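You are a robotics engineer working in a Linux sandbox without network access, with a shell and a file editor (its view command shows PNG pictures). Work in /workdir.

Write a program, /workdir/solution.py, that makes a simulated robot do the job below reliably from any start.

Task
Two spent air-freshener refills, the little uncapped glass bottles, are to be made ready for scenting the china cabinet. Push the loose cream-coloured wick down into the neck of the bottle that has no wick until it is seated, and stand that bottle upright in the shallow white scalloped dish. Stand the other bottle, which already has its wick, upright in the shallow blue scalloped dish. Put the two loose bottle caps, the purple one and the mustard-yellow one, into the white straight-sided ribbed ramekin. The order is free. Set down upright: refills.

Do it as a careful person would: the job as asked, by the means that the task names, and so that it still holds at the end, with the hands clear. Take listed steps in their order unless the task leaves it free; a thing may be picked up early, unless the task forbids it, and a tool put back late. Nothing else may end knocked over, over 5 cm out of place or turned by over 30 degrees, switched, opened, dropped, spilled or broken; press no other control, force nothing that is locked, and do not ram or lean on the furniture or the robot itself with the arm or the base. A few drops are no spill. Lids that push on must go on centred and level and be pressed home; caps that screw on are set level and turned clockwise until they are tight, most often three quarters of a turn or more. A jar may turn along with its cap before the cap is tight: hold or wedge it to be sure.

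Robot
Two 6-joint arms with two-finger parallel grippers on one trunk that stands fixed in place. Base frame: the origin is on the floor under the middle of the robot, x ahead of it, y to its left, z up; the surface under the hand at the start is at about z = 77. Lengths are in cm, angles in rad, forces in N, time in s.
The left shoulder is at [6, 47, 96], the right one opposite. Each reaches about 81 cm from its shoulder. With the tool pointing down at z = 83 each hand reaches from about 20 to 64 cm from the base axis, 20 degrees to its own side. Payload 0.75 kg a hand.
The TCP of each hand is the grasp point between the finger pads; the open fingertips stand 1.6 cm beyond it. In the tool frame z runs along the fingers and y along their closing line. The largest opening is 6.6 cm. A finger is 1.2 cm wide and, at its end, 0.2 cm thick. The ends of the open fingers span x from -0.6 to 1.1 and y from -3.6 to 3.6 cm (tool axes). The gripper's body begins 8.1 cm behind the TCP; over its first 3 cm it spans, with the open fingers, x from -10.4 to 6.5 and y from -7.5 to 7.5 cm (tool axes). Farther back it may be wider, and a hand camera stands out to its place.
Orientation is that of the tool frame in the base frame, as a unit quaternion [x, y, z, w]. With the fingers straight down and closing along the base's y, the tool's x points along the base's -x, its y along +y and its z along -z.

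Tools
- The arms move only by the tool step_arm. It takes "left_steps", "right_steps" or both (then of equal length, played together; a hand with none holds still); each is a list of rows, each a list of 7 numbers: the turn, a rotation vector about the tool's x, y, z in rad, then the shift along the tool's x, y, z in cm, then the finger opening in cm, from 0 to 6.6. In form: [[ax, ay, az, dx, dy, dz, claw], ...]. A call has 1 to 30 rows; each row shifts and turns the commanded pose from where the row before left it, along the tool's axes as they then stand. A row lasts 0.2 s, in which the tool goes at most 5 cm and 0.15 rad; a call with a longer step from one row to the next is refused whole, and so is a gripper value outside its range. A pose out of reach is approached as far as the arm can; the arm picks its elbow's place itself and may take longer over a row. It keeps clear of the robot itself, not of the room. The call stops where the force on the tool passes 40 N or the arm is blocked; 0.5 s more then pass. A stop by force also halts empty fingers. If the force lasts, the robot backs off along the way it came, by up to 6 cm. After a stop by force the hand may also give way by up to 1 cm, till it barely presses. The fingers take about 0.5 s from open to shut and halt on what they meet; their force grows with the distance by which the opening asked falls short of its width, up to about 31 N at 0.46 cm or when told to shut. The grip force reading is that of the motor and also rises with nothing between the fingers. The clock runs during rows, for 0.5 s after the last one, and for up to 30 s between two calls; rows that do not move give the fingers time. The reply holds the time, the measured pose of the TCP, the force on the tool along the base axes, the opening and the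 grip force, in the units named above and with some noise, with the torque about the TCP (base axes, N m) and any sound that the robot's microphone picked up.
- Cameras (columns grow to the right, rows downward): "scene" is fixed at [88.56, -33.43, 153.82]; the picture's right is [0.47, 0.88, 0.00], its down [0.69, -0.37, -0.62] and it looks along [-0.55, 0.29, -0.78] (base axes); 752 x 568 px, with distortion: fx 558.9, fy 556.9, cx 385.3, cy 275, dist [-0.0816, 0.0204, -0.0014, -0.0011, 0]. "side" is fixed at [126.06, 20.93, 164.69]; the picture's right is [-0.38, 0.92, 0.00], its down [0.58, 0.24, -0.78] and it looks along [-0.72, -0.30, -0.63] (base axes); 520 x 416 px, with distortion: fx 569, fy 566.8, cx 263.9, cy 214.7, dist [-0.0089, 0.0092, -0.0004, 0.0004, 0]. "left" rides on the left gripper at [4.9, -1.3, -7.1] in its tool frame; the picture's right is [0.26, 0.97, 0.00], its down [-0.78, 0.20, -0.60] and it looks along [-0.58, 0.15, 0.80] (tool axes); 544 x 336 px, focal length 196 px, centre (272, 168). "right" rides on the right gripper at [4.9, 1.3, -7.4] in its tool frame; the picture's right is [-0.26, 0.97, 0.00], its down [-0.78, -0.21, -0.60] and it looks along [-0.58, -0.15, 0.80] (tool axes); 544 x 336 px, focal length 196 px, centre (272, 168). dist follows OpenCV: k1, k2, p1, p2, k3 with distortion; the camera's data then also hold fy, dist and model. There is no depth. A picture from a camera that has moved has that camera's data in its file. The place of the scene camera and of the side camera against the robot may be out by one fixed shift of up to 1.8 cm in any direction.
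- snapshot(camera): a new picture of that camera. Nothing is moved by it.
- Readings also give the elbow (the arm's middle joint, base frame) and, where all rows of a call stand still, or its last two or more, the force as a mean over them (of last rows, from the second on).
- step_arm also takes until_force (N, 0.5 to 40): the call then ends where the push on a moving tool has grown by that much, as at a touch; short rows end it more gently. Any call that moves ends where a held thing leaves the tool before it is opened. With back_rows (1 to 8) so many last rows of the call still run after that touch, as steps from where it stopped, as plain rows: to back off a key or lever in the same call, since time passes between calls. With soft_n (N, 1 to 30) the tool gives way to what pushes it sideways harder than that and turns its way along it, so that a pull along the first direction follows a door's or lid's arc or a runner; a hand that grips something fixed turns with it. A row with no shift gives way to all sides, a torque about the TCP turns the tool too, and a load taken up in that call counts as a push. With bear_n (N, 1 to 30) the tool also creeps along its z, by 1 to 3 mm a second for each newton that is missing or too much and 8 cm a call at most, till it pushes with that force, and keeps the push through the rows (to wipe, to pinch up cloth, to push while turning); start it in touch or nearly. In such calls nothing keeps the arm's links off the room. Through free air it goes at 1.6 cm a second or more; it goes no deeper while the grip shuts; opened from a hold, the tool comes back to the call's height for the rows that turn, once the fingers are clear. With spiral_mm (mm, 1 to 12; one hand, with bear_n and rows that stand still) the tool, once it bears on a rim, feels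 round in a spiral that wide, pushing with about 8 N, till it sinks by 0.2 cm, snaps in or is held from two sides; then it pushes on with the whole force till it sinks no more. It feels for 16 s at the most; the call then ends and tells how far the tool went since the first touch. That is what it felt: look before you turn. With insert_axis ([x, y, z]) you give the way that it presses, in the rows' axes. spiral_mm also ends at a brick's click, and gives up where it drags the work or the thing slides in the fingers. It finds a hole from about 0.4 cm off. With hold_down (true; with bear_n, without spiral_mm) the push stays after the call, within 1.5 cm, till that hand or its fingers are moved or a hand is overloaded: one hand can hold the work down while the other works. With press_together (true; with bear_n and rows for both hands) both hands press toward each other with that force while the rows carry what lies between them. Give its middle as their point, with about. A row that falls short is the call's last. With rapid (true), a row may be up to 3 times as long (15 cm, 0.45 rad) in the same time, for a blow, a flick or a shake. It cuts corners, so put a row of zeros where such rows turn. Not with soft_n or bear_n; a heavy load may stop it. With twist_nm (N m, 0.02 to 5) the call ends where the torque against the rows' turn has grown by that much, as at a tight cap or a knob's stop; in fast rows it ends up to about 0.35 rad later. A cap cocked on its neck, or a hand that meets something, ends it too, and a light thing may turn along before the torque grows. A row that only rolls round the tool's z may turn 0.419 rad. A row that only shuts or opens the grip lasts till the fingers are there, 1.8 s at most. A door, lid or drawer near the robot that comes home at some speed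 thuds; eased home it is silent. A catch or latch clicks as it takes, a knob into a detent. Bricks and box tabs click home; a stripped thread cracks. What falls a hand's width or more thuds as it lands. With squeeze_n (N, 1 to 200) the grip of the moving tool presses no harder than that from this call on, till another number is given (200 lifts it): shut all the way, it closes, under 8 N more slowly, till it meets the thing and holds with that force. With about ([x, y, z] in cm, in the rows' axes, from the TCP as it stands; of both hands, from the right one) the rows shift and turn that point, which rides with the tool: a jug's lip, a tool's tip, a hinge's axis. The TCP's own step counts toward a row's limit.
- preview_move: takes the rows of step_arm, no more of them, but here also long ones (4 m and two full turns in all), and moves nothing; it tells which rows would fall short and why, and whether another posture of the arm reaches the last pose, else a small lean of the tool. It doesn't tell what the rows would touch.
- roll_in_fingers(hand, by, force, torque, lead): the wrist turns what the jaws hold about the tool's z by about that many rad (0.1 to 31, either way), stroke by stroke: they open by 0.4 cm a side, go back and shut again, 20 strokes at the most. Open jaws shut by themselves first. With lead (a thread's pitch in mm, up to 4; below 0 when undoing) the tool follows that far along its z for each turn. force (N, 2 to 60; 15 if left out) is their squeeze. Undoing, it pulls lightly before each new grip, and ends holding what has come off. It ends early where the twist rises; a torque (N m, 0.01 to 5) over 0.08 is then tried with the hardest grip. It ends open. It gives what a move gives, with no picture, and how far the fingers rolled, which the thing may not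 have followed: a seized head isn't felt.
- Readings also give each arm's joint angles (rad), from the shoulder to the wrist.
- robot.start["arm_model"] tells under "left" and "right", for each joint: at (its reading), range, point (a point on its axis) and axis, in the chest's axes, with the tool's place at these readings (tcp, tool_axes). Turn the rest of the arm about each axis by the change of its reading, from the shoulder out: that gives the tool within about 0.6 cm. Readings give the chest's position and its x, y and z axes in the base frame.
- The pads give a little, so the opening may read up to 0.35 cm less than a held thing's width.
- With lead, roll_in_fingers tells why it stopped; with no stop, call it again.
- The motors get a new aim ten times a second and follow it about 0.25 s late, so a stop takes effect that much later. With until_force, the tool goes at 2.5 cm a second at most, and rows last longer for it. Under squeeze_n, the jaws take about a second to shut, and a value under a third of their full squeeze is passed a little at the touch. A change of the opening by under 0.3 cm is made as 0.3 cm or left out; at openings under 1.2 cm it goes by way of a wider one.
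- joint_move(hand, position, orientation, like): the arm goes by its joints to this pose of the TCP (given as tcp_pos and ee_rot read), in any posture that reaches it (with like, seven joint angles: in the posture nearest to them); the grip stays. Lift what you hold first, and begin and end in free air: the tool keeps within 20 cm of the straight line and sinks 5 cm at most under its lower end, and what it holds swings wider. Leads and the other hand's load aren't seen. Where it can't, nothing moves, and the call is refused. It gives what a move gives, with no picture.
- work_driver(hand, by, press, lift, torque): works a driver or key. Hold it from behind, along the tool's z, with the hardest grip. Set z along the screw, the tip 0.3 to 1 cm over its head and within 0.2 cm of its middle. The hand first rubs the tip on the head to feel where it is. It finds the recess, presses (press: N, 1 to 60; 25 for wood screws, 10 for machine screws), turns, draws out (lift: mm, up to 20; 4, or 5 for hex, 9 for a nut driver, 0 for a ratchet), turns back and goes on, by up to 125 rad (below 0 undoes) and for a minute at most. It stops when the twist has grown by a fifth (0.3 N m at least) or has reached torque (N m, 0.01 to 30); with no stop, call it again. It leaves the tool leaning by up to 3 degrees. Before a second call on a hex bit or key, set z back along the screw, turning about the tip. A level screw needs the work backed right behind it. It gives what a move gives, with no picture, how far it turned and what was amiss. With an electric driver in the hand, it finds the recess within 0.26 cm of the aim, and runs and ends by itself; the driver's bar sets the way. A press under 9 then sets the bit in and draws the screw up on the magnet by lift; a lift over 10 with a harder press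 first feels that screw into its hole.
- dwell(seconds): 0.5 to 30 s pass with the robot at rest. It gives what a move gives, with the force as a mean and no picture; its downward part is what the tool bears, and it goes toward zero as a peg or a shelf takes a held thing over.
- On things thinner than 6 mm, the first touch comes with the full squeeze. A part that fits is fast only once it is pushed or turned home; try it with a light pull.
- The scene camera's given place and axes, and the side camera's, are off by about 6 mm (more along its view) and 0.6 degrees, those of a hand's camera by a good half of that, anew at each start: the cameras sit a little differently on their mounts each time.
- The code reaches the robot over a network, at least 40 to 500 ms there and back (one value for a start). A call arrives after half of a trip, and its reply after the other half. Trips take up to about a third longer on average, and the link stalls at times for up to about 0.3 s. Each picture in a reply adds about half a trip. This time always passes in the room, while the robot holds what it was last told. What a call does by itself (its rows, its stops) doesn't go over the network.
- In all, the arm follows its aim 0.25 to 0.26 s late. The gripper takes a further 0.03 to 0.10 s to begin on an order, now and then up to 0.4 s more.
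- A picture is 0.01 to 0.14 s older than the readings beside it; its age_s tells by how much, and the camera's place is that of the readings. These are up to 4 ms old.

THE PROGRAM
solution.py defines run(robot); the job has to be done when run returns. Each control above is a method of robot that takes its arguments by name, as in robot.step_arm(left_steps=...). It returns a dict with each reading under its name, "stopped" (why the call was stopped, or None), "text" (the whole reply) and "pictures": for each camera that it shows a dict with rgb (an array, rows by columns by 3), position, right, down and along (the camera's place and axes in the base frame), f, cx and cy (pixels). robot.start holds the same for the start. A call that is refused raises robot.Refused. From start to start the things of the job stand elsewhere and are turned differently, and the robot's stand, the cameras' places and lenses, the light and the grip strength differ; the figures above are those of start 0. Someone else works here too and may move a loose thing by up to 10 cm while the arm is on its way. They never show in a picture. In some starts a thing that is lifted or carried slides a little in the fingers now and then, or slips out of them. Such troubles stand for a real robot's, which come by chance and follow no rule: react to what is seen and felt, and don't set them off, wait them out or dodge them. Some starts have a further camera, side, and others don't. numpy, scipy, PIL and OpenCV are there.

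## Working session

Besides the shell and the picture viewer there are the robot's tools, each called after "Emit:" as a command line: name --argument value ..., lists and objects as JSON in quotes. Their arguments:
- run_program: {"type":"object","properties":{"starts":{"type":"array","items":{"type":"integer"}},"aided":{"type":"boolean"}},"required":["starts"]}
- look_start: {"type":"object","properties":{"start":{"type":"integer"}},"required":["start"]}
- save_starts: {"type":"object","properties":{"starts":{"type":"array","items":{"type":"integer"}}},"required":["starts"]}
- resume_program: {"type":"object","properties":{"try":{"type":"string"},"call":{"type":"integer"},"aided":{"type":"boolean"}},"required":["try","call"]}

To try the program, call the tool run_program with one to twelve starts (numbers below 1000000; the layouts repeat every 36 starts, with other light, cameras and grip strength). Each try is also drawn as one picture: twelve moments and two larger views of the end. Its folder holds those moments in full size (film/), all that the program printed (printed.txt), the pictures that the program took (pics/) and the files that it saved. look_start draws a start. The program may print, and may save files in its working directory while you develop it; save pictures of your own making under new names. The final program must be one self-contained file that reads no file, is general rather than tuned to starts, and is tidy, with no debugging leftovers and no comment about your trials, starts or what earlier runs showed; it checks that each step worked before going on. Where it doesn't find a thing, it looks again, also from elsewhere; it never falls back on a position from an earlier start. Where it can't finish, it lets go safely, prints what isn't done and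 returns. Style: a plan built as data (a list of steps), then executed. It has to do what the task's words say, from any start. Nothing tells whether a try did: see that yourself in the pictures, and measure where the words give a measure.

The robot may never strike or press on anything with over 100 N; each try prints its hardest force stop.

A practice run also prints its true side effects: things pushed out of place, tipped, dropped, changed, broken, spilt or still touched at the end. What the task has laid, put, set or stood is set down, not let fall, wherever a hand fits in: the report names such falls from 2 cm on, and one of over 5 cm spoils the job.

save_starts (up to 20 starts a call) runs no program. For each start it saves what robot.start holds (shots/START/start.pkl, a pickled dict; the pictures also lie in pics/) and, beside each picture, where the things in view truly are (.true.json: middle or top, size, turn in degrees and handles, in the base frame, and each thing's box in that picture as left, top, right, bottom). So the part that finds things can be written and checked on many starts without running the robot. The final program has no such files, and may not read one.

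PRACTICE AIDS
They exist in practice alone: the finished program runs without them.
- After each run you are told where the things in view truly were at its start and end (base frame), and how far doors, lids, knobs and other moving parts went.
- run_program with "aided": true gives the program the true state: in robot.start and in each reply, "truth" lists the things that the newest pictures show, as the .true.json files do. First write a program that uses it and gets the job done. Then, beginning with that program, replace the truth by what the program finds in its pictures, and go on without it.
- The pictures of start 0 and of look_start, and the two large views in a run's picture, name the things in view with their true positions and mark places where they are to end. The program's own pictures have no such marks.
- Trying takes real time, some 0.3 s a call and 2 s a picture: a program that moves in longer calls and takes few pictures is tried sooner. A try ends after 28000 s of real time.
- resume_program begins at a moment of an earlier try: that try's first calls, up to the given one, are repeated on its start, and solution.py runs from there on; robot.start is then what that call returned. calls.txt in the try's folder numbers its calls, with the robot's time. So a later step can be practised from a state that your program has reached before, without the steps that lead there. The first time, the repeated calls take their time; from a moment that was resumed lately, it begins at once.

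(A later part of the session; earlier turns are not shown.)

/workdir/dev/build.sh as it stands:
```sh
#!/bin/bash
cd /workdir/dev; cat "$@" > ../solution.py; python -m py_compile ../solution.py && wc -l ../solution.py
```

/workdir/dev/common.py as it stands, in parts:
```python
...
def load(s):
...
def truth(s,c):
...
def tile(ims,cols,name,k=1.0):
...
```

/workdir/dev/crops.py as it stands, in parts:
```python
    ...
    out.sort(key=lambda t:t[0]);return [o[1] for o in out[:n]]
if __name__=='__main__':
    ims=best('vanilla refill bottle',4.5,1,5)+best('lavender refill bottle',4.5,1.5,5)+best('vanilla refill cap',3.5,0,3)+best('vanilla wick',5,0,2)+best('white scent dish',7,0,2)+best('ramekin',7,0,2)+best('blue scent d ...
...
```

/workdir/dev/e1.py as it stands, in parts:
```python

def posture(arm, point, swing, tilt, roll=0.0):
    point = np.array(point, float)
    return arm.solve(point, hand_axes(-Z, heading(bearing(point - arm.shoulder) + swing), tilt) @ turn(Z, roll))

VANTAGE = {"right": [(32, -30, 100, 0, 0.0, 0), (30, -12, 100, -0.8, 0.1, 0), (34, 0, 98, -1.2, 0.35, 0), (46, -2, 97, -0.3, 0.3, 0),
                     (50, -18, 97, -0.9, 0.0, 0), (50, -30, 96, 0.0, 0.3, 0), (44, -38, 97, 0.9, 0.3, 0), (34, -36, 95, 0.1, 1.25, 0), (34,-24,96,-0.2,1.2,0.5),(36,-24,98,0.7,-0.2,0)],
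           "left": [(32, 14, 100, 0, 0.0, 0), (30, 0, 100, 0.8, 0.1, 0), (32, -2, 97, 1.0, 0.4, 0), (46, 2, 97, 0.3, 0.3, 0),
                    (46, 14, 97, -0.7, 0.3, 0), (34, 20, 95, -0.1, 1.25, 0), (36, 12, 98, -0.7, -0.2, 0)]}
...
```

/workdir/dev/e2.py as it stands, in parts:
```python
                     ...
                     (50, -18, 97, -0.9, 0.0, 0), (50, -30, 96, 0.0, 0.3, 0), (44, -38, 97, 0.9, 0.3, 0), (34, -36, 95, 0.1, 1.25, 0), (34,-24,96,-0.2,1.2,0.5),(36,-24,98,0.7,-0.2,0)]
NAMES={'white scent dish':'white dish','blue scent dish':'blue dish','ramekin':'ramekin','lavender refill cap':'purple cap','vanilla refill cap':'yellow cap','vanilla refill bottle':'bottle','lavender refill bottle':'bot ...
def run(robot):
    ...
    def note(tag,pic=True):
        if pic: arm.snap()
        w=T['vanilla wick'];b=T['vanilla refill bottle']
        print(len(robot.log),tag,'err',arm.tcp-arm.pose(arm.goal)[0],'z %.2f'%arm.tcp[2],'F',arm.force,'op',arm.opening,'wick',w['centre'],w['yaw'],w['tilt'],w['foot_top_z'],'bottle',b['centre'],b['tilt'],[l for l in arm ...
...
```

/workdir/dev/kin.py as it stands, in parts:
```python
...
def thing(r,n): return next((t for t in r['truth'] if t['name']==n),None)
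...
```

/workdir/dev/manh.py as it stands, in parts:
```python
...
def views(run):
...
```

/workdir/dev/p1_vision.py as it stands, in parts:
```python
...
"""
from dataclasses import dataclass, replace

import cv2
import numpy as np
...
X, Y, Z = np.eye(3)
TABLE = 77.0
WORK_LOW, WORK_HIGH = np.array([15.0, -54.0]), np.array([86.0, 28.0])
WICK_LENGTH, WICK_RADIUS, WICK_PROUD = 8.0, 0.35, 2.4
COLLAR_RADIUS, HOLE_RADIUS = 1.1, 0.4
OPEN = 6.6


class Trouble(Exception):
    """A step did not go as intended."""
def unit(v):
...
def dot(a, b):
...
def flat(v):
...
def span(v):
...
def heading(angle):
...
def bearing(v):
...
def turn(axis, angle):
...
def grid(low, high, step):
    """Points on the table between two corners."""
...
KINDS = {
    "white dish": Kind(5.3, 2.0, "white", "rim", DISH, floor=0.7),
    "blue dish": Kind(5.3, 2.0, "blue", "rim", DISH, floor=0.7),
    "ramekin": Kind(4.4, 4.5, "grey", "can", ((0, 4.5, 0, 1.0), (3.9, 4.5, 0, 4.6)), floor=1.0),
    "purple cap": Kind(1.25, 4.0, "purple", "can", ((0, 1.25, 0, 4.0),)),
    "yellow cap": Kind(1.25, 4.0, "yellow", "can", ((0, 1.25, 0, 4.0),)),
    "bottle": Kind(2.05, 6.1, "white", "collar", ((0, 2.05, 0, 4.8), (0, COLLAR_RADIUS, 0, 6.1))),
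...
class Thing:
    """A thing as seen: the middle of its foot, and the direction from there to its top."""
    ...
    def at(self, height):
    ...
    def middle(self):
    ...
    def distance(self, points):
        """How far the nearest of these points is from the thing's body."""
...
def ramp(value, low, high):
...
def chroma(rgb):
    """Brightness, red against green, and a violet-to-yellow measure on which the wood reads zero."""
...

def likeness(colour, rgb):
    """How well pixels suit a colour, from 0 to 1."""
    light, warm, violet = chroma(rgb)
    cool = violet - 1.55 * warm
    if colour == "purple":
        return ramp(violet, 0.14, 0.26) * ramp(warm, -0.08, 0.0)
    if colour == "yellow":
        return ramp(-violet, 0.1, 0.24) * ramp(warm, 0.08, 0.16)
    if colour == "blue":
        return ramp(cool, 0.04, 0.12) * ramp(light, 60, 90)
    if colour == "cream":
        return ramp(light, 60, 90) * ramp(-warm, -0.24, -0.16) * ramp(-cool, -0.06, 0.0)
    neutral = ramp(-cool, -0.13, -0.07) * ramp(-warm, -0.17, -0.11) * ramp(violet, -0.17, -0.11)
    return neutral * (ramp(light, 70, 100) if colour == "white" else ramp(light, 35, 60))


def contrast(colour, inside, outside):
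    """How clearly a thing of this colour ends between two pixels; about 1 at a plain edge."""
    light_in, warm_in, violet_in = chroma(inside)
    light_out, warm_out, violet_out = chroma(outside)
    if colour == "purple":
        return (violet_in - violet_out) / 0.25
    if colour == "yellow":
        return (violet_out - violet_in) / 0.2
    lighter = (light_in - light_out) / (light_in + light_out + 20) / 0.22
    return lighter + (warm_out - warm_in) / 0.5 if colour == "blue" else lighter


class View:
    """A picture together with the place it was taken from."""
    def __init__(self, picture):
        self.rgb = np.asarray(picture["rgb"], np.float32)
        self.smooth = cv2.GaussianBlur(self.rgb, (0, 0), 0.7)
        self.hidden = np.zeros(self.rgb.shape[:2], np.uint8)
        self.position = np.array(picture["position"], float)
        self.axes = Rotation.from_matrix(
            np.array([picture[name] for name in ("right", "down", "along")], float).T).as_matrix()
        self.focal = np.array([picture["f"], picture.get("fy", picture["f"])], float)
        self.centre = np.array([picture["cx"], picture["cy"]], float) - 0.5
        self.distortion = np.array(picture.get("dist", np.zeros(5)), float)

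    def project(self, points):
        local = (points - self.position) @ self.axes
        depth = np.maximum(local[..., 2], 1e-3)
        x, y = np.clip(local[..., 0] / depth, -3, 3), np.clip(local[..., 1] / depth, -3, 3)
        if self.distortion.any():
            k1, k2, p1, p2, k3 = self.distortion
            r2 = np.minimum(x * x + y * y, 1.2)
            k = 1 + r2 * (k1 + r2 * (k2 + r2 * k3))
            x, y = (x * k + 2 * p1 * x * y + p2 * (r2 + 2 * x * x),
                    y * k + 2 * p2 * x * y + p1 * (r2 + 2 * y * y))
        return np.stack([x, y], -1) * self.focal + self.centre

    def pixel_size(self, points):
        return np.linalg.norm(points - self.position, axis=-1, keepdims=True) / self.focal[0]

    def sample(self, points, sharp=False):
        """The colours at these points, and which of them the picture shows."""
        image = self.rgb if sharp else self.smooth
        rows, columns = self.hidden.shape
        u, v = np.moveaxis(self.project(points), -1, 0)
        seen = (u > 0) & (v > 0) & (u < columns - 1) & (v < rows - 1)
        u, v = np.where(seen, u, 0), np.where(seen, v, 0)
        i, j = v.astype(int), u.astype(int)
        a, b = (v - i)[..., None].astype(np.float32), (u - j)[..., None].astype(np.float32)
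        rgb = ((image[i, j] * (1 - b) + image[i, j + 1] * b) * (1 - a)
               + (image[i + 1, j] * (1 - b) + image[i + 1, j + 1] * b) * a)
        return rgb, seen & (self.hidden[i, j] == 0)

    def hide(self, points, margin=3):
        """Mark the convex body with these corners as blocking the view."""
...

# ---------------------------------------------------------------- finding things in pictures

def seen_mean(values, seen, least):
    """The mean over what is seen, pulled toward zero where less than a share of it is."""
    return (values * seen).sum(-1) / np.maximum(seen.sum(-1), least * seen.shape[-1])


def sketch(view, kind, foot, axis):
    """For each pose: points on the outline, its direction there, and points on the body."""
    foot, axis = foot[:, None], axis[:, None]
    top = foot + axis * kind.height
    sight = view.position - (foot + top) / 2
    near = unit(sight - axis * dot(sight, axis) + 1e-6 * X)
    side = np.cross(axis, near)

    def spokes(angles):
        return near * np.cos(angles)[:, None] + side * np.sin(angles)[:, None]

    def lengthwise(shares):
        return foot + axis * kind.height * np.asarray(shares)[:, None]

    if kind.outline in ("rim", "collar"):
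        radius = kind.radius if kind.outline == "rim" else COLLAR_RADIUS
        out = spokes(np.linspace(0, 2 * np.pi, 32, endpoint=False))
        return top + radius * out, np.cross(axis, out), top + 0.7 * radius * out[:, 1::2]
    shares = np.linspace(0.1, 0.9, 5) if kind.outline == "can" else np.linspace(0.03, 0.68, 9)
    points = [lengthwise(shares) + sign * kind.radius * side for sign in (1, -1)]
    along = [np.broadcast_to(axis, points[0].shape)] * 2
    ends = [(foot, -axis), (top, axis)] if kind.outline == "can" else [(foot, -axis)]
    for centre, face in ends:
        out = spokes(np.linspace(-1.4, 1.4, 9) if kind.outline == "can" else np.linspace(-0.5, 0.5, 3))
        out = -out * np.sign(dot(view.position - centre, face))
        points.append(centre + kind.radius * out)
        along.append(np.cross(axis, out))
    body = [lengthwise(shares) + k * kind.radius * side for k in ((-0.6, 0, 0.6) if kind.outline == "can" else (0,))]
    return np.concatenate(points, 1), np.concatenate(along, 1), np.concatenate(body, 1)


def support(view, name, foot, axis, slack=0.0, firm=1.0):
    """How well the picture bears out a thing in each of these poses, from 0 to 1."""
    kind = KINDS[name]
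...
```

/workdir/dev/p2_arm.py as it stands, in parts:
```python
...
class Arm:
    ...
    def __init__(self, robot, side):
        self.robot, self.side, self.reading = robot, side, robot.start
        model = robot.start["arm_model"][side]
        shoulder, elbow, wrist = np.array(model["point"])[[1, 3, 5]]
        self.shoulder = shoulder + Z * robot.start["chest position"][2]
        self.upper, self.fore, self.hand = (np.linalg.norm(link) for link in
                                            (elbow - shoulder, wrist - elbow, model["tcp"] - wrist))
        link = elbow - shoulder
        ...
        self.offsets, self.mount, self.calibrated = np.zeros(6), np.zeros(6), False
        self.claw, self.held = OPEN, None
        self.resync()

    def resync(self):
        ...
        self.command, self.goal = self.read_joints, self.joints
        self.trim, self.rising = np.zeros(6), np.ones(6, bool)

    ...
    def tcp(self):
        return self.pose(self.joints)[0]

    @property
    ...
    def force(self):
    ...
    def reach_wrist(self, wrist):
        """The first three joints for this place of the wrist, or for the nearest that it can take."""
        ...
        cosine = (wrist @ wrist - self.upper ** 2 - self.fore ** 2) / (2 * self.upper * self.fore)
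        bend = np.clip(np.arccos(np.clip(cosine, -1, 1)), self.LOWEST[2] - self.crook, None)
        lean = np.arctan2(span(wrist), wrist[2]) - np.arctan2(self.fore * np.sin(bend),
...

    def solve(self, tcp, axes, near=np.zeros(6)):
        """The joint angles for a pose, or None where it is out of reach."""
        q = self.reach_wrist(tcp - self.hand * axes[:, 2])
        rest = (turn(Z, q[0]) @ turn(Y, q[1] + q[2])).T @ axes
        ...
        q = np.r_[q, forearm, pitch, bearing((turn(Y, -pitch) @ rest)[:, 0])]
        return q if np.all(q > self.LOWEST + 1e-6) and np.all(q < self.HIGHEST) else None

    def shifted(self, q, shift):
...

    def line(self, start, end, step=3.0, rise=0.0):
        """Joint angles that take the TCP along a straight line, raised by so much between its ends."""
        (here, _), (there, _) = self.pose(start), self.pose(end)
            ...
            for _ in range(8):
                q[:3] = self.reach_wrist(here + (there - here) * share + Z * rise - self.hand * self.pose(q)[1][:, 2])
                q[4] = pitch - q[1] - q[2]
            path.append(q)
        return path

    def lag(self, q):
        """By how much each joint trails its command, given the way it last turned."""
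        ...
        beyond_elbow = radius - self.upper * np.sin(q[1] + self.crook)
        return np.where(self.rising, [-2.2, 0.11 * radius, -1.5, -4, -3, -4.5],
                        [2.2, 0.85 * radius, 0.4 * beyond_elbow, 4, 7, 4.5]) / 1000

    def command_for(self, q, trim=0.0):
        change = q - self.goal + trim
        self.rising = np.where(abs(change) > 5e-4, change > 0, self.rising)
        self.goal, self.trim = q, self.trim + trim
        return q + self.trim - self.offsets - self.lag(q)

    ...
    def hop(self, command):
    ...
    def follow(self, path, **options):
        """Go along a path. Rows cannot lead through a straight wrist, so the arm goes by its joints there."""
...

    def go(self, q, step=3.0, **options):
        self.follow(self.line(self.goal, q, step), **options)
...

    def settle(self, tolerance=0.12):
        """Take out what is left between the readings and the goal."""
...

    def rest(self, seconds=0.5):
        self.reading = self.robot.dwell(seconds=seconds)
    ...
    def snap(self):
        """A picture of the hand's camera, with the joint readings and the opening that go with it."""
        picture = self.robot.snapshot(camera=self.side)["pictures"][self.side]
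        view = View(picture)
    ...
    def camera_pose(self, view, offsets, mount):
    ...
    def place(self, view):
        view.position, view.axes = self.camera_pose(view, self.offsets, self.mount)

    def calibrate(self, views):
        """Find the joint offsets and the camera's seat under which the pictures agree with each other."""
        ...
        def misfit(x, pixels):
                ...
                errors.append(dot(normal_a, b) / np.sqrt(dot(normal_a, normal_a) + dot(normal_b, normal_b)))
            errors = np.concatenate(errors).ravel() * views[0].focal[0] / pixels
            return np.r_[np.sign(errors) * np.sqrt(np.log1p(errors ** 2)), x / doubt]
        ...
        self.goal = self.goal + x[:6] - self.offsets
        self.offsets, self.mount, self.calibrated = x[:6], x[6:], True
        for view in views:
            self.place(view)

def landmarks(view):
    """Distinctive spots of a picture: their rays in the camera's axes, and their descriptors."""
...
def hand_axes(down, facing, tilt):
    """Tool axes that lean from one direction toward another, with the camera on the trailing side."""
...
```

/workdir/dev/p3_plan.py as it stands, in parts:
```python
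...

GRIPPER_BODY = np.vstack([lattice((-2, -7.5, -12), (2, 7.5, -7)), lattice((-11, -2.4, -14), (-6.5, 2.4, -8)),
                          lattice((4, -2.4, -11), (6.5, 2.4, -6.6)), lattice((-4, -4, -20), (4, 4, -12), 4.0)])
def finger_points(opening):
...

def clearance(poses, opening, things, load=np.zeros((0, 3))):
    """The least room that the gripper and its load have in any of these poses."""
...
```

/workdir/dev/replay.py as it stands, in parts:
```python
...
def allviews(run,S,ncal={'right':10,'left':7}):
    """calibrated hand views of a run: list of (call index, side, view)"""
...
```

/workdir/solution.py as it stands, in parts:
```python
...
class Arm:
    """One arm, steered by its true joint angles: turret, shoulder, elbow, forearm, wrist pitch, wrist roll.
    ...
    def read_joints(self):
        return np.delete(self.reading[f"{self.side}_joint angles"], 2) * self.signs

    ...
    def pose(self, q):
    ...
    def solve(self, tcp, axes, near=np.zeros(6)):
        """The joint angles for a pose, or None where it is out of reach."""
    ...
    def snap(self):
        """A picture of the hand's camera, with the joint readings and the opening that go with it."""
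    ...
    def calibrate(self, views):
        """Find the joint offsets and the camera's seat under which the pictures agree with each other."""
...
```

```bash
cd /workdir/dev; python - <<'EOF'
s=open('p1_vision.py').read()
a=s.index('# ---------------------------------------------------------------- finding things in pictures')
s=s[:a]+'''# ---------------------------------------------------------------- finding things in pictures

def seen_mean(values, seen):
    return (values * seen).sum(-1) / np.maximum(seen.sum(-1), 1)


def over_views(views, measure):
    """The mean of a measure over the pictures, each weighed by how much of the thing it shows."""
    total = weight = 0.0
    for view in views:
        value, seen = measure(view)
        shown = ramp(seen.mean(-1), 0.15, 0.45)
        total, weight = total + shown * value, weight + shown
    return total / np.maximum(weight, 1 if len(views) < 4 else 2)


def colour_share(views, colour, points):
    def measure(view):
        rgb, seen = view.sample(points)
        return seen_mean(likeness(colour, rgb), seen), seen
    return over_views(views, measure)


def sketch(view, kind, foot, axis):
    """For each pose: points on the outline, the way out of the thing there, and points on its body."""
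    foot, axis = foot[:, None], axis[:, None]
    top = foot + axis * kind.height
    sight = view.position - (foot + top) / 2
    near = unit(sight - axis * dot(sight, axis) + 1e-6 * X)
    side = np.cross(axis, near)

    def spokes(angles):
        return near * np.cos(angles)[:, None] + side * np.sin(angles)[:, None]

    def rim(centre, radius, out, sign=1):
        return centre + radius * out, np.cross(axis, out), sign * out

    if kind.outline in ("rim", "collar"):
        radius = kind.radius if kind.outline == "rim" else COLLAR_RADIUS
        out = spokes(np.linspace(0, 2 * np.pi, 24, endpoint=False))
        parts, body = [rim(top, radius, out)], top + 0.7 * radius * out[:, 1::2]
        if kind.outline == "collar":
            parts.append(rim(top, HOLE_RADIUS, out[:, 1::2], -1))
    else:
        can = kind.outline == "can"
        spine = foot + axis * kind.height * (np.linspace(0.1, 0.9, 5) if can else np.linspace(0.04, 0.66, 9))[:, None]
        parts = [np.broadcast_arrays(spine + sign * kind.radius * side, axis, sign * side) for sign in (1, -1)]
        body = np.concatenate([spine + share * kind.radius * side for share in ((-0.6, 0, 0.6) if can else (0,))], 1)
        if can:
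            for centre, face in ((foot, -axis), (top, axis)):
                out = -spokes(np.linspace(-1.4, 1.4, 9)) * np.sign(dot(view.position - centre, face))
                parts.append(rim(centre, kind.radius, out))
        else:
            parts.append(np.broadcast_arrays(foot + kind.radius * side * np.linspace(-0.5, 0.5, 6)[:, None], side, -axis))
    points, along, away = (np.concatenate(part, 1) for part in zip(*parts))
    outward = unit(np.cross(along, points - view.position))
    return points, outward * np.sign(dot(outward, away)), body


def support(views, name, foot, axis, slack=0.0, firm=1.0):
    """How well the pictures bear out a thing in each of these poses, from 0 to 1."""
    kind = KINDS[name]
    thinnest = HOLE_RADIUS if kind.outline == "collar" else kind.radius

    def measure(view):
        points, outward, body = sketch(view, kind, foot, axis)
        reach = np.maximum(1.2 * view.pixel_size(points), max(slack, 0.05 * thinnest))
        inside, seen_in = view.sample(points - outward * np.minimum(reach, 0.7 * thinnest))
        outside, seen_out = view.sample(points + outward * reach)
        edges = seen_mean(np.tanh(firm * contrast(kind.colour, inside, outside)), seen_in & seen_out)
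        rgb, seen = view.sample(body)
        return np.maximum(edges, 0) * np.sqrt(ramp(seen_mean(likeness(kind.colour, rgb), seen), 0.1, 0.6)), seen_in & seen_out
    return over_views(views, measure)


def refine(views, thing, height_doubt=0.0):
    """Shift a thing, and turn it if it lies, until its outline sits best in the pictures."""
    anchor = 0.0 if thing.upright else 0.35 * KINDS[thing.kind].height
    centre, yaw, rise = thing.at(anchor), bearing(thing.axis), 0.0
    ray = unit((thing.top if thing.upright else centre) - views[-1].position)
    ticks = (0.0, -1.0, 1.0)
    moves = np.array([(a, b, c, d) for a in ticks for b in ticks for c in (ticks if height_doubt else (0,))
                      for d in ((0,) if thing.upright else ticks)])
    for step in np.repeat([0.3, 0.15, 0.08, 0.04, 0.02, 0.01], 3):
        shift = step * (flat(moves[:, :3]) + 2 * moves[:, 2:3] * ray)
        yaws = yaw + step * moves[:, 3] / max(anchor, 1)
        axes = np.tile(thing.axis, (len(moves), 1)) if thing.upright else heading(yaws)
        scores = support(views, thing.kind, centre + shift - anchor * axes, axes, step, firm=0.4)
        if height_doubt:
            scores = scores - 0.004 * ((rise + shift[:, 2]) / height_doubt) ** 2
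        best = scores.argmax()
        centre, yaw, rise, axis = centre + shift[best], yaws[best], rise + shift[best, 2], axes[best]
    foot = centre - anchor * axis
    return replace(thing, foot=foot, axis=axis, score=float(support(views, thing.kind, foot[None], axis[None], firm=1.5)[0]))


def in_batches(function, *arrays):
    return np.concatenate([np.zeros(0)] + [function(*(array[i:i + 5000] for array in arrays))
                                           for i in range(0, len(arrays[0]), 5000)])


def search(views, name, low, high, lying=False, level=TABLE, most=4):
    """The likeliest places for a thing of this kind between two corners, best first."""
    kind = KINDS[name]
    step = 0.6 if kind.radius > 3 else 0.3

    def coloured(points):
        return in_batches(lambda part: colour_share(views, kind.colour, part), points)

    spots = grid(low, high, step) + Z * (level - TABLE + (kind.radius if lying else 0))
    probes = (Z[None] * 0 if lying else Z[None] * kind.height / 2 if kind.outline == "can"
              else Z * kind.height + heading(np.arange(3) * 2.1) * (3.5 if kind.outline == "rim" else 0.75))
    spots = spots[coloured(spots[:, None] + probes) > 0.3]
    if lying:
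        count, sweep, anchor = (36, 2 * np.pi, 0.35) if kind.outline == "rod" else (12, np.pi, 0.5)
        spots = spots[coloured(spots[:, None] + heading(np.arange(6) * np.pi / 3) * (kind.radius + 1.0)) < 0.7]
        axes = np.tile(heading(np.arange(count) * sweep / count), (len(spots), 1))
        feet = np.repeat(spots, count, 0) - axes * kind.height * anchor
        keep = coloured(feet[:, None] + axes[:, None] * kind.height * np.array([[0.1], [0.6]])) > 0.45
        feet, axes = feet[keep], axes[keep]
    else:
        feet, axes = spots, np.tile(Z, (len(spots), 1))
    scores = in_batches(lambda foot, axis: support(views, name, foot, axis, step), feet, axes)
    middles, found = feet + axes * kind.height / 2, []
    while len(found) < most and len(scores) and scores.max() > 0.25:
        best = scores.argmax()
        found.append(refine(views, Thing(name, feet[best], axes[best]), 0.4))
        scores[span(middles - middles[best]) < max(kind.radius * 1.5, kind.height / 2 if lying else 0)] = 0
    return sorted(found, key=lambda thing: -thing.score)


def wick_shadow(views, bottle):
    """How much darker the far side of the collar looks than its flanks: a wick in the neck hides it."""
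    def measure(view):
        sight = unit(bottle.top - view.position)
        far = unit(flat(sight))
        side, radii = np.cross(Z, far), np.linspace(0.62, 0.85, 3)[:, None]
        rgb, seen = view.sample(bottle.top + np.vstack([radii * far, radii * side, -radii * side]))
        light = chroma(rgb)[0]
        return 1 - light[:3].mean() / max(light[3:].mean(), 1), seen & seen.all() & (0.4 < -sight[2] < 0.95)
    return float(over_views(views, measure))
'''
open('p1_vision.py','w').write(s)
EOF
./build.sh p1_vision.py p2_arm.py p3_plan.py e2.py rec.py
cat > t4.py <<'EOF'
from replay import *
import solution as S,time,os
from scipy.spatial.transform import Rotation as Rot
NAMES={'white dish':['white scent dish'],'blue dish':['blue scent dish'],'ramekin':['ramekin'],'purple cap':['lavender refill cap'],'yellow cap':['vanilla refill cap'],'bottle':['vanilla refill bottle','lavender refill bottle'],'wick':['vanilla wick']}
def survey(run):
    f=f'/tmp/w/sv_{run}.pkl'
    if not os.path.exists(f):
        A,V,R=allviews(run,S);V=[v for _,h,v in V if h=='right'][:10]
        pickle.dump(([dict(v.__dict__,rgb=v.rgb.astype(np.uint8),smooth=None) for v in V],R.truth),open(f,'wb'))
    D,T=pickle.load(open(f,'rb'));V=[]
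    for d in D:
        v=S.View(dict(rgb=d['rgb'],position=d['position'],right=d['axes'][:,0],down=d['axes'][:,1],along=d['axes'][:,2],f=d['focal'][0],cx=d['centre'][0]+.5,cy=d['centre'][1]+.5));v.hidden=d['hidden'];V.append(v)
    return V,T
if __name__=='__main__':
  for run in sys.argv[1:]:
    V,T=survey(run);print(run)
    for k,ns in NAMES.items():
        t=time.time();F=S.search(V,k,S.WORK_LOW,S.WORK_HIGH,lying=k=='wick');o=[]
        for f in F:
            n=min(ns,key=lambda n:S.span(f.middle-T[n]['centre']));e=f.middle-T[n]['centre'];e[2]=f.foot[2]-77-(k=='wick')*.35
            o.append(('TRUE %.2f %s'%(f.score,e)+(' sh %.2f'%S.wick_shadow(V,f) if k=='bottle' else '')) if S.span(e)<3 else 'false %.2f %s'%(f.score,f.middle[:2].round()))
        print('  %-10s %.1fs'%(k,time.time()-t),'; '.join(o))
EOF
python t4.py 008_start{1,5,20,25}
```

```text
754 ../solution.py
008_start1
  white dish 1.3s TRUE 0.70 [-0.23  1.82  0.01]; false 0.64 [25.  1.]; false 0.54 [ 60. -55.]; false 0.50 [81.  8.]
  blue dish  0.4s TRUE 0.99 [-0.39  0.76  0.01]; false 0.24 [66.  0.]
  ramekin    1.5s TRUE 0.70 [-0.41  1.68  0.07]; false 0.41 [ 61. -54.]; false 0.31 [79. 14.]; false 0.30 [ 63. -19.]
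  purple cap 0.3s TRUE 0.93 [-0.14  1.    0.07]
  yellow cap 1.3s TRUE 0.92 [0.03 1.36 0.14]; false 0.63 [65.  8.]; false 0.59 [61. 16.]; false 0.45 [61.  8.]
  bottle     5.4s TRUE 0.90 [0.17 1.57 0.06] sh -0.00; TRUE 0.86 [-0.3   1.25  0.12] sh 0.75; false 0.33 [ 48. -50.]; false 0.23 [48. 21.]
  wick       23.9s TRUE 0.99 [-0.1   1.07  0.29]; TRUE 0.82 [-0.06 -1.34  0.28]; false 0.55 [ 66. -53.]; false 0.49 [ 58. -51.]
008_start5
  white dish 1.1s false 0.73 [29. 13.]; TRUE 0.66 [-0.19  1.09  0.2 ]; false 0.55 [ 60. -55.]; false 0.40 [41. -1.]
  blue dish  0.3s TRUE 0.84 [-0.4   0.15  0.37]
  ramekin    1.3s TRUE 0.73 [-0.2   0.72  0.55]; false 0.34 [ 63. -17.]; false 0.30 [80. 15.]; false 0.30 [ 82. -30.]
  purple cap 0.3s TRUE 0.93 [0.19 0.44 0.09]
  yellow cap 1.0s TRUE 0.94 [0.32 0.91 0.2 ]; false 0.66 [61. 15.]; false 0.54 [65.  8.]; false 0.45 [61.  8.]
  bottle     3.9s TRUE 0.90 [0.46 0.55 0.  ] sh 0.02; TRUE 0.88 [0.02 0.76 0.12] sh 0.68; false 0.33 [36.  0.]; false 0.31 [ 48. -50.]
  wick       24.2s TRUE 0.99 [0.15 0.56 0.24]; TRUE 0.79 [ 0.21 -1.92  0.12]; false 0.53 [ 64. -52.]; false 0.51 [ 59. -51.]
008_start20
  white dish 1.0s TRUE 0.89 [-0.37  1.12 -0.1 ]; false 0.46 [81.  7.]; false 0.39 [66. -2.]; false 0.34 [53.  7.]
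  blue dish  0.3s TRUE 0.75 [-0.55  0.54  0.23]; false 0.25 [66. -0.]
  ramekin    1.2s TRUE 0.90 [-0.63  1.    0.36]; false 0.33 [ 58. -16.]; false 0.29 [79. 11.]; false 0.26 [ 82. -30.]
  purple cap 0.2s TRUE 0.94 [-0.21  0.66  0.08]
  yellow cap 0.8s TRUE 0.95 [-0.13  0.84  0.02]; false 0.62 [61. 15.]; false 0.44 [65.  7.]; false 0.40 [60.  8.]
  bottle     4.1s TRUE 0.93 [-0.04  0.99 -0.13] sh 0.03; TRUE 0.81 [-0.29  0.84 -0.02] sh 0.71; false 0.38 [ 80. -10.]; false 0.30 [ 48. -50.]
  wick       28.3s TRUE 1.00 [-0.27  0.66  0.24]; TRUE 0.84 [-0.25 -1.64  0.3 ]; false 0.62 [ 57. -51.]; false 0.62 [ 64. -52.]
008_start25
  white dish 1.0s TRUE 0.94 [-0.9   1.34 -0.35]; false 0.57 [48. -3.]; false 0.43 [76.  7.]; false 0.42 [ 77. -47.]
  blue dish  0.3s TRUE 0.98 [-1.12  0.91 -0.19]; false 0.48 [65. -7.]
  ramekin    1.3s TRUE 0.75 [-1.13  1.29 -0.05]; false 0.43 [ 77. -47.]; false 0.28 [79.  6.]; false 0.27 [ 49. -16.]
  purple cap 0.2s TRUE 0.94 [-0.88  0.69 -0.14]
  yellow cap 0.9s TRUE 0.93 [-0.74  1.28 -0.13]; false 0.66 [64.  3.]; false 0.63 [60. 10.]; false 0.43 [59.  3.]
  bottle     4.2s TRUE 0.98 [-0.39  1.25 -0.3 ] sh -0.00; TRUE 0.83 [-0.86  1.1  -0.22] sh 0.67; false 0.33 [ 79. -14.]; false 0.32 [46. 20.]
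  wick       31.4s TRUE 0.99 [-0.77  0.82  0.04]; TRUE 0.79 [-0.71 -1.7  -0.04]; false 0.67 [ 33. -22.]; false 0.63 [74. 24.]
```

```bash
cd /workdir/dev; cat > mk007.py <<'EOF'
from replay import *
from common import load
import solution as S,json,cv2
exec(open('e1.py').read().split('def run')[0].replace('def posture','from solution import *\ndef posture'))
for s in (1,2,3,4,5,6,20,25):
  for side,sel in (('right',slice(0,10)),('left',slice(0,7))):
    class R: start,T=load(s)
    a=S.Arm(R,side);v0=S.View(R.start['pictures'][side]);p,ax=a.pose(a.read_joints);mp,mR=ax.T@(v0.position-p),ax.T@v0.axes
    fs=sorted(glob.glob(f'/workdir/runs/007_start{s}/pics/*_{side}.png'))[1:][sel];V=[]
    for f,(x,y,z,*an) in zip(fs,VANTAGE[side]):
        j=json.load(open(f[:-3]+'json'));j=j.get('camera',j) if isinstance(j.get('camera'),dict) else j
        j['rgb']=cv2.imread(f)[...,::-1];v=S.View(j);Rt=v.axes@mR.T;q=a.solve(v.position-Rt@mp,Rt,posture(a,(x,y,z),*an))
        a.reading=dict(a.reading);a.reading[side+'_joint angles']=np.insert(q*a.signs,2,0)
        R.snapshot=lambda camera:{'pictures':{side:j}}
        V.append(a.snap())
    a.calibrate(V);print(s,side,np.degrees(a.offsets))
    pickle.dump(([dict(v.__dict__,rgb=v.rgb.astype(np.uint8),smooth=None) for v in V],R.T),open(f'/tmp/w/sv_{side[0]}{s}.pkl','wb'))
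EOF
python mk007.py | tail -3
cat > t5.py <<'EOF'
from t4 import *
for run in [h+str(s) for h in 'rl' for s in (1,2,3,4,5,6,20,25)]:
    V,T=survey(run)
    px=np.vstack([v.smooth[v.hidden==0][::7] for v in V]);l=px.mean(1);b=px[(l>np.percentile(l,85))&(px.max(1)<250)]
    ch=lambda p:np.median(np.stack(S.chroma(p),1),0)
    fin=np.vstack([v.smooth[250:330,20:120].reshape(-1,3) for v in V])
    def col(n,r,z):
        P=np.array(T[n]['centre'])*[1,1,0]+S.Z*z+S.heading(np.arange(12)*.52)*r;o=[]
        for v in V:
            c,seen=v.sample(P)
            if seen.mean()>.8:o.append(c[seen])
        c=ch(np.vstack(o)) if o else np.zeros(3);return '%3d %5.2f %5.2f'%(c[0],c[1],c[2]-1.55*c[1])
    f=lambda c:'%3d %5.2f %5.2f'%(c[0],c[1],c[2]-1.55*c[1])
    print('%-4s'%run,'bright',f(ch(b)),'| fing',f(ch(fin)),'| white',col('white scent dish',2.5,77.8),'| blue',col('blue scent dish',2.5,77.8),'| ram',col('ramekin',2.5,80))
EOF
python t5.py
```

```text
20 left [ 0.    0.21 -0.45  1.22 -1.54  2.61]
25 right [-0.   -0.19  0.75  4.58 -0.65 -3.47]
25 left [0.   0.05 0.2  2.22 0.11 5.68]
r1   bright 188  0.08 -0.10 | fing  48  0.09 -0.11 | white 206  0.07 -0.11 | blue 163 -0.07  0.16 | ram 107  0.09 -0.15
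r2   bright 172  0.04 -0.04 | fing  29  0.05 -0.05 | white 197  0.03 -0.04 | blue 188 -0.11  0.24 | ram  93  0.05 -0.08
r3   bright 181  0.01 -0.01 | fing  60  0.02 -0.03 | white 164  0.01 -0.05 | blue   0  0.00  0.00 | ram 109  0.01 -0.05
r4   bright 180 -0.00  0.04 | fing  46 -0.01  0.05 | white 181 -0.01  0.02 | blue 192 -0.16  0.31 | ram 104 -0.00  0.00
r5   bright 210  0.06 -0.11 | fing  50  0.08 -0.14 | white 212  0.05 -0.12 | blue 201 -0.07  0.13 | ram 125  0.08 -0.18
r6   bright 191 -0.01  0.01 | fing  43 -0.02  0.02 | white 191 -0.02  0.00 | blue 202 -0.15  0.25 | ram 110 -0.01 -0.03
r20  bright 224  0.04 -0.08 | fing 101  0.04 -0.09 | white 249  0.00 -0.04 | blue 225 -0.10  0.17 | ram 144  0.04 -0.14
r25  bright 181  0.01 -0.02 | fing  44  0.01 -0.02 | white 202  0.01 -0.04 | blue 179 -0.13  0.24 | ram 118  0.01 -0.05
l1   bright 222  0.03 -0.01 | fing  88  0.00  0.03 | white 218  0.02 -0.04 | blue 212 -0.14  0.27 | ram 138  0.04 -0.07
l2   bright 174  0.03 -0.01 | fing  66  0.01  0.03 | white 204  0.02 -0.02 | blue 160 -0.14  0.28 | ram 101  0.03 -0.05
l3   bright 170 -0.04  0.07 | fing  49 -0.06  0.09 | white 159 -0.04  0.04 | blue 151 -0.21  0.36 | ram  95 -0.05  0.04
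l4   bright 189  0.02 -0.00 | fing  57 -0.01  0.04 | white 193  0.01 -0.02 | blue 179 -0.14  0.28 | ram 125  0.02 -0.03
l5   bright 188  0.06 -0.10 | fing  38  0.05 -0.10 | white 175  0.05 -0.13 | blue 168 -0.09  0.16 | ram  98  0.06 -0.16
l6   bright 202  0.02  0.01 | fing  67 -0.00  0.05 | white 206  0.01 -0.01 | blue 193 -0.14  0.29 | ram 127  0.02 -0.03
l20  bright 204  0.01 -0.05 | fing  67 -0.02 -0.02 | white 214  0.00 -0.07 | blue 191 -0.15  0.23 | ram 125  0.01 -0.10
l25  bright 206  0.01 -0.01 | fing  67 -0.01  0.01 | white 215  0.01 -0.03 | blue 175 -0.16  0.29 | ram 135  0.01 -0.04
```

```bash
cd /workdir/dev; python - <<'EOF'
from t4 import *
for run in ['r1','r2','r5','r20','l3']:
    V,T=survey(run);o=[]
    for v in V:
        m=np.median(v.smooth[v.hidden>0],0);c=S.chroma(m);o.append([c[0],c[1],c[2]-1.55*c[1]])
    print(run,np.array(o).T)
V,T=pickle.load(open('sv8_1.pkl','rb'));o=[]
for i,h,v in V[10::2]:
    m=np.median(v.smooth[v.hidden>0],0);c=S.chroma(m);o.append([c[0],c[1],c[2]-1.55*c[1]])
print(np.array(o).T)
EOF
```

```text
r1 [[35.05 46.53 45.99 45.12 47.86 38.98 53.36 36.68 41.32 45.31]
 [ 0.1   0.1   0.11  0.09  0.13  0.1   0.09  0.08  0.09  0.09]
 [-0.13 -0.17 -0.19 -0.13 -0.23 -0.17 -0.11 -0.13 -0.13 -0.11]]
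r2 [[39.35 31.53 34.65 40.36 33.95 35.95 42.02 29.83 27.76 45.47]
 [ 0.05  0.05  0.05  0.05  0.07  0.05  0.05  0.04  0.04  0.04]
 [-0.05 -0.06 -0.07 -0.05 -0.1  -0.07 -0.04 -0.03 -0.05 -0.05]]
r5 [[47.8  48.7  50.53 59.69 51.09 47.34 53.05 33.71 43.51 48.42]
 [ 0.08  0.09  0.09  0.08  0.11  0.09  0.07  0.07  0.08  0.08]
 [-0.16 -0.17 -0.21 -0.15 -0.23 -0.17 -0.14 -0.13 -0.16 -0.15]]
r20 [[63.25 60.45 66.69 61.17 63.05 57.25 62.41 51.38 51.6  61.06]
 [ 0.04  0.05  0.07  0.04  0.12  0.04  0.02  0.03  0.03  0.04]
 [-0.11 -0.13 -0.21 -0.1  -0.23 -0.13 -0.08 -0.1  -0.09 -0.11]]
l3 [[41.52 36.88 37.76 38.54 35.13 57.62 39.92]
 [-0.04 -0.04 -0.04 -0.02 -0.06 -0.06 -0.06]
 [ 0.04  0.03  0.05  0.01  0.08  0.09  0.07]]
[[37.86 43.38 42.38 44.02 11.99 13.03 12.11 12.55 11.98 12.01 11.14 17.4 ]
 [ 0.12  0.12  0.1   0.08  0.17  0.16  0.17  0.17  0.17  0.17  0.17  0.14]
 [-0.16 -0.17 -0.14 -0.11 -0.22 -0.22 -0.23 -0.23 -0.23 -0.23 -0.23 -0.2 ]]
```

```bash
cd /workdir/dev; python - <<'EOF'
s=open('p1_vision.py').read()
a=s.index('def likeness');b=s.index('def contrast')
s=s[:a]+'''def likeness(colour, rgb):
    """How well white-balanced pixels suit a colour, from 0 to 1."""
    light, warm, violet = chroma(rgb)
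    cool = violet - 1.55 * warm
    if colour == "purple":
        return ramp(violet, 0.14, 0.26) * ramp(warm, -0.08, 0.0)
    if colour == "yellow":
        return ramp(-violet, 0.1, 0.24) * ramp(warm, 0.08, 0.16)
    if colour == "blue":
        return ramp(cool, 0.08, 0.16) * ramp(light, 70, 110)
    if colour == "cream":
        return ramp(light, 60, 90) * ramp(warm, 0.24, 0.16) * ramp(cool, -0.02, -0.08)
    if colour == "wood":
        return ramp(warm, 0.0, 0.06) * ramp(violet, -0.2, -0.12) * ramp(violet, 0.26, 0.14)
    neutral = ramp(cool, 0.15, 0.08) * ramp(warm, 0.15, 0.09) * ramp(violet, -0.17, -0.11)
    return neutral * (ramp(light, 70, 100) if colour == "white" else ramp(light, 35, 60))


'''+s[b:]
s=s.replace('''    def project(self, points):
''','''    def balance(self, gains):
        self.smooth = cv2.GaussianBlur(self.rgb * gains.astype(np.float32), (0, 0), 0.7)

    def project(self, points):
''').replace('''        self.smooth = cv2.GaussianBlur(self.rgb, (0, 0), 0.7)
''','''        self.smooth = self.rgb
''').replace("def sample(self, points, sharp=False):","def sample(self, points):").replace("        image = self.rgb if sharp else self.smooth\n        rows, columns = self.hidden.shape","        image, (rows, columns) = self.smooth, self.hidden.shape")
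a=s.index('        self.focal = np.array');b=s.index('    def balance')
s=s[:a]+'''        self.focal = float(picture["f"])
        self.centre = np.array([picture["cx"], picture["cy"]], float) - 0.5

'''+s[b:]
a=s.index('        depth = np.maximum(local');b=s.index('    def pixel_size')
s=s[:a]+'''        return np.clip(local[..., :2] / np.maximum(local[..., 2:], 1e-3), -9, 9) * self.focal + self.centre

'''+s[b:]
s=s.replace('/ self.focal[0]','/ self.focal')
s=s.replace('''        spots = spots[coloured(spots[:, None] + heading(np.arange(6) * np.pi / 3) * (kind.radius + 1.0)) < 0.7]
''','''        around = heading(np.arange(6) * np.pi / 3) * (kind.radius + 0.6)
        spots = spots[in_batches(lambda part: stands_out(views, kind.colour, part, around), spots) > 0.3]
''')
s=s.replace('''def sketch(view''','''def stands_out(views, colour, spots, around):
    """How clearly these spots differ from what is around them."""
    def measure(view):
        rgb, seen = view.sample(spots[:, None] + np.vstack([0 * Z, around]))
        return np.tanh(contrast(colour, rgb[:, :1], rgb[:, 1:])).mean(1), seen & seen.all(1, keepdims=True)
    return over_views(views, measure)


def sketch(view''')
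s+='''

def cap_in_ramekin(views, name, ramekin):
    """The cap as seen through the ramekin's mouth, or None."""
    mouth = grid((-3.6, -3.6), (3.7, 3.7), 0.3) * [1, 1, 0]
    mouth = ramekin.top + mouth[span(mouth) < 3.6]
    shares = np.array([likeness(KINDS[name].colour, rgb) * seen for rgb, seen in (view.sample(mouth) for view in views)])
    if shares.mean(1).max() < 0.04:
        return None
    middle = np.average(mouth, axis=0, weights=shares.mean(0) ** 3)
    return Thing(name, flat(middle) + Z * ramekin.at(KINDS["ramekin"].floor)[2], Z, 1.0)


def slid_wick(view, wick):
    """The held wick as the picture shows it: it may have slid along itself or been turned aside."""
    side = unit(np.cross(wick.axis, wick.foot - view.position))
    gap = 1.2 * view.pixel_size(wick.foot)

    def differs(inside, outside):
        first, second = (chroma(view.sample(points)[0]) for points in (inside, outside))
        return np.tanh(np.hypot((first[0] - second[0]) / (first[0] + second[0] + 20) / 0.25, (first[2] - second[2]) / 0.25))

    def flanks(spine):
        return [differs(spine + sign * side * (WICK_RADIUS - gap), spine + sign * side * (WICK_RADIUS + gap)) for sign in (1, -1)]

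    lengths = np.arange(-2.0, 2.51, 0.02)
    offsets = np.arange(-0.2, 0.21, 0.01)
    stretch = np.linspace(0.4, 3.0, 14)[:, None]
    spines = wick.foot + wick.axis * stretch + side * offsets[:, None, None] * (1 - stretch / WICK_GRASP)
    foot = wick.foot + side * offsets[np.sum(flanks(spines), axis=(0, 2)).argmax()]
    tips = (foot + wick.axis * lengths[:, None])[:, None]
    across = side * np.linspace(-0.15, 0.15, 3)[:, None]
    within, beyond = (np.minimum(*flanks(tips + sign * wick.axis * np.linspace(0.15, 0.6, 5)[:, None])).mean(1) for sign in (1, -1))
    ends = differs(tips + across + wick.axis * gap, tips + across - wick.axis * gap).mean(1)
    best = (ends + within - beyond - 0.15 * np.minimum(abs(lengths), 1)).argmax()
    return replace(wick, foot=tips[best, 0], score=float(min(ends[best], within[best])))
'''
s=s.replace("OPEN = 6.6\n","OPEN = 6.6\nWICK_GRASP, WICK_TILT = 5.0, np.radians(60)\n")
open('p1_vision.py','w').write(s)

s=open('p2_arm.py').read()
s=s.replace("views[0].focal[0]","views[0].focal")
s=s.replace("self.claw, self.held = OPEN, None","self.gains, self.claw, self.held = np.ones(3), OPEN, None")
s=s.replace('''        return self.pose(self.joints)[0]
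''','''        return self.pose(self.joints)[0] - self.pose(self.read_joints)[0] + self.reading[f"{self.side}_tcp_pos"]
''')
s=s.replace('''        view.position, view.axes = self.camera_pose(view, self.offsets, self.mount)
''','''        view.position, view.axes = self.camera_pose(view, self.offsets, self.mount)
        view.balance(self.gains)
''')
s=s.replace('''        self.offsets, self.mount, self.calibrated = x[:6], x[6:], True
''','''        self.offsets, self.mount, self.gains, self.calibrated = x[:6], x[6:], white_gains(views), True
''')
s=s.replace('''def landmarks(view):''','''def white_gains(views):
    """The colour gains that make the brightest things in these pictures white."""
    pixels = np.vstack([view.rgb[view.hidden == 0][::7] for view in views])
    pixels = pixels[pixels.max(1) < 250]
    bright = pixels[pixels.mean(1) >= np.percentile(pixels.mean(1), 85)]
    return np.median(bright[:, 1:2] / np.maximum(bright, 1), axis=0)


def landmarks(view):''')
s=s.replace("[-2.2, 0.11 * radius, -1.5, -4, -3, -4.5]","[-2.6, 0.07 * radius, -2.5, -3, -3, -3]").replace("[2.2, 0.85 * radius, 0.4 * beyond_elbow, 4, 7, 4.5]","[2.6, 0.88 * radius, 0.46 * beyond_elbow, 3, 6.5, 3]")
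s=s.replace("self.LOWEST[2] - self.crook, None)","self.LOWEST[2] - self.crook, self.HIGHEST[2] - self.crook)")
s=s.replace("q[4] = pitch - q[1] - q[2]\n","q[4] = np.clip(pitch - q[1] - q[2], self.LOWEST[4], self.HIGHEST[4])\n")
s=s.replace("np.all(q < self.HIGHEST) else","np.all(q < self.HIGHEST - 1e-6) else")
s=s.replace("def line(self, start, end, step=3.0, rise=0.0):","def line(self, start, end, step=3.0):").replace(", raised by so much between its ends","").replace(" + Z * rise - self.hand"," - self.hand")
a=s.index('    def settle(');b=s.index('    def rest(')
s=s[:a]+'''    def lower(self, target, step, in_hand=np.zeros(3)):
        """Lower a point of the hand onto a target step by step. Tells whether something held it up."""
        history = []
        while True:
            left = target - self.tcp - self.axes @ in_hand
            if left[2] > -0.08:
                return False
            drop = min(-left[2] + 0.05, step if history else max(step, 0.7))
            self.shift(flat(left) * min(0.7, 0.5 / max(span(left), 1e-6)) - Z * drop, step=0.8)
            history.append((self.tcp[2] - self.pose(self.goal)[0][2], self.force[2]))
            shortfall, push = history[-1] - np.min(history[-5:], axis=0)
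            if shortfall > 0.3 or (push > 5 and shortfall > 0.1):
                return True

'''+s[b:]
s=s.replace("def command_for(self, q, trim=0.0):","def command_for(self, q):").replace("q - self.goal + trim","q - self.goal").replace("        self.goal, self.trim = q, self.trim + trim\n        return q + self.trim - self.offsets","        self.goal = q\n        return q - self.offsets").replace("self.trim, self.rising = np.zeros(6), np.ones(6, bool)","self.rising = np.ones(6, bool)")
open('p2_arm.py','w').write(s)

s=open('p3_plan.py').read()
a=s.index('def clearance')
s=s[:a]+'''def clearance(poses, opening, things, load=NO_LOAD):
    """The least room that the gripper and its load have in any of these poses."""
    hand = np.vstack([GRIPPER_BODY, finger_points(opening), load])
    points = np.array([tcp + hand @ axes.T for tcp, axes in poses])
    room = points[:, :len(GRIPPER_BODY), 2].min() - TABLE - 0.5
    points = points[points[..., 2] < TABLE + 13]
    return min([room] + [thing.distance(points) for thing in things if len(points)])


def strain(q):
    """How awkward a posture is for fine work: a nearly straight wrist or elbow, or a folded elbow."""
    wrist = 20 * ramp(abs(q[4]), 0.33, 0.25) + ramp(abs(q[4]), 0.9, 0.3) ** 2
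    return wrist + 1.5 * ramp(q[2], 1.0, 0.5) ** 2 + ramp(q[2], 2.7, 2.95)


@dataclass(order=True)
class Stance:
    """A posture for taking or leaving a thing, rated by how awkward and how cramped it is."""
    cost: float = np.inf
    q: np.ndarray = field(default=None, compare=False)


def rate(arm, tcp, axes, opening, things, load, rise):
    q = arm.solve(tcp, axes)
    above = None if q is None else arm.solve(tcp + Z * rise, axes, q)
    if above is None or q[4] * above[4] < 0:
        return Stance()
    room = clearance([(tcp + Z * height, axes) for height in (0, rise / 3)], opening, things, load)
    return Stance(max(strain(q), strain(above)) + 2 * max(0.0, 1.4 - room) ** 2 + 10 * (room < 0.2), q)


def best_stance(arm, point, in_hand, tilt, opening, things, load=NO_LOAD, rise=6.0):
    """The best way to face a point with the tool so tilted, and a given point of the hand on it."""
    best = Stance()
    things = [thing for thing in things if span(thing.foot - point) < 22]
    for swing in sorted(np.arange(-1.5, 1.51, 0.15), key=abs):
        if 0.5 * swing ** 2 < best.cost:
            axes = hand_axes(-Z, heading(bearing(point - arm.shoulder) + swing), tilt)
            stance = rate(arm, point - axes @ in_hand, axes, opening, things, load, rise)
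            best = min(best, replace(stance, cost=stance.cost + 0.5 * swing ** 2))
    return best


def route(arm, end, things, load, level):
    """A path to a posture that keeps to this height or more: straight if it can, else round or over things."""
    def lifted(q, height):
        tcp, axes = arm.pose(q)
        return arm.keep_wrist(q, tcp + Z * max(0.0, height - tcp[2]))

    best, most_room = None, -np.inf
    for extra, aside in ((0, 0), (0, 6), (0, -6), (0, 12), (0, -12), (3, 0), (6, 0), (9, 0), (13, 0)):
        first, last = lifted(arm.goal, level + extra), lifted(end, level + extra)
        here, there = arm.pose(first)[0], arm.pose(last)[0]
        middle = arm.keep_wrist((first + last) / 2, (here + there) / 2 + aside * unit(np.cross(Z, there - here)))
        across = arm.line(first, middle) + arm.line(middle, last)
        poses = [arm.pose(q) for q in arm.line(first, middle, 1.5) + arm.line(middle, last, 1.5)]
        room = min(clearance(poses, max(arm.opening, 1.0), things, load), *(tcp[2] - level + 2 for tcp, _ in poses))
        if room > most_room:
            best, most_room = arm.line(arm.goal, first, 1.5) + across + arm.line(last, end, 1.5), room
        if room > 1.2:
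            break
    return best
'''
s=s.replace("GRIPPER_BODY = ","NO_LOAD = np.zeros((0, 3))\nGRIPPER_BODY = ")
open('p3_plan.py','w').write(s)
s=open('p2_arm.py').read()
a=s.index('    def line(');b=s.index('    def lag(')
s=s[:a]+'''    def keep_wrist(self, q, tcp):
        """The posture that takes the TCP to this place, or near it, with the hand pitched and rolled as in q."""
        q, pitch = q.copy(), q[[1, 2, 4]].sum()
        for _ in range(8):
            q[:3] = self.reach_wrist(tcp - self.hand * self.pose(q)[1][:, 2])
            q[4] = np.clip(pitch - q[1] - q[2], self.LOWEST[4], self.HIGHEST[4])
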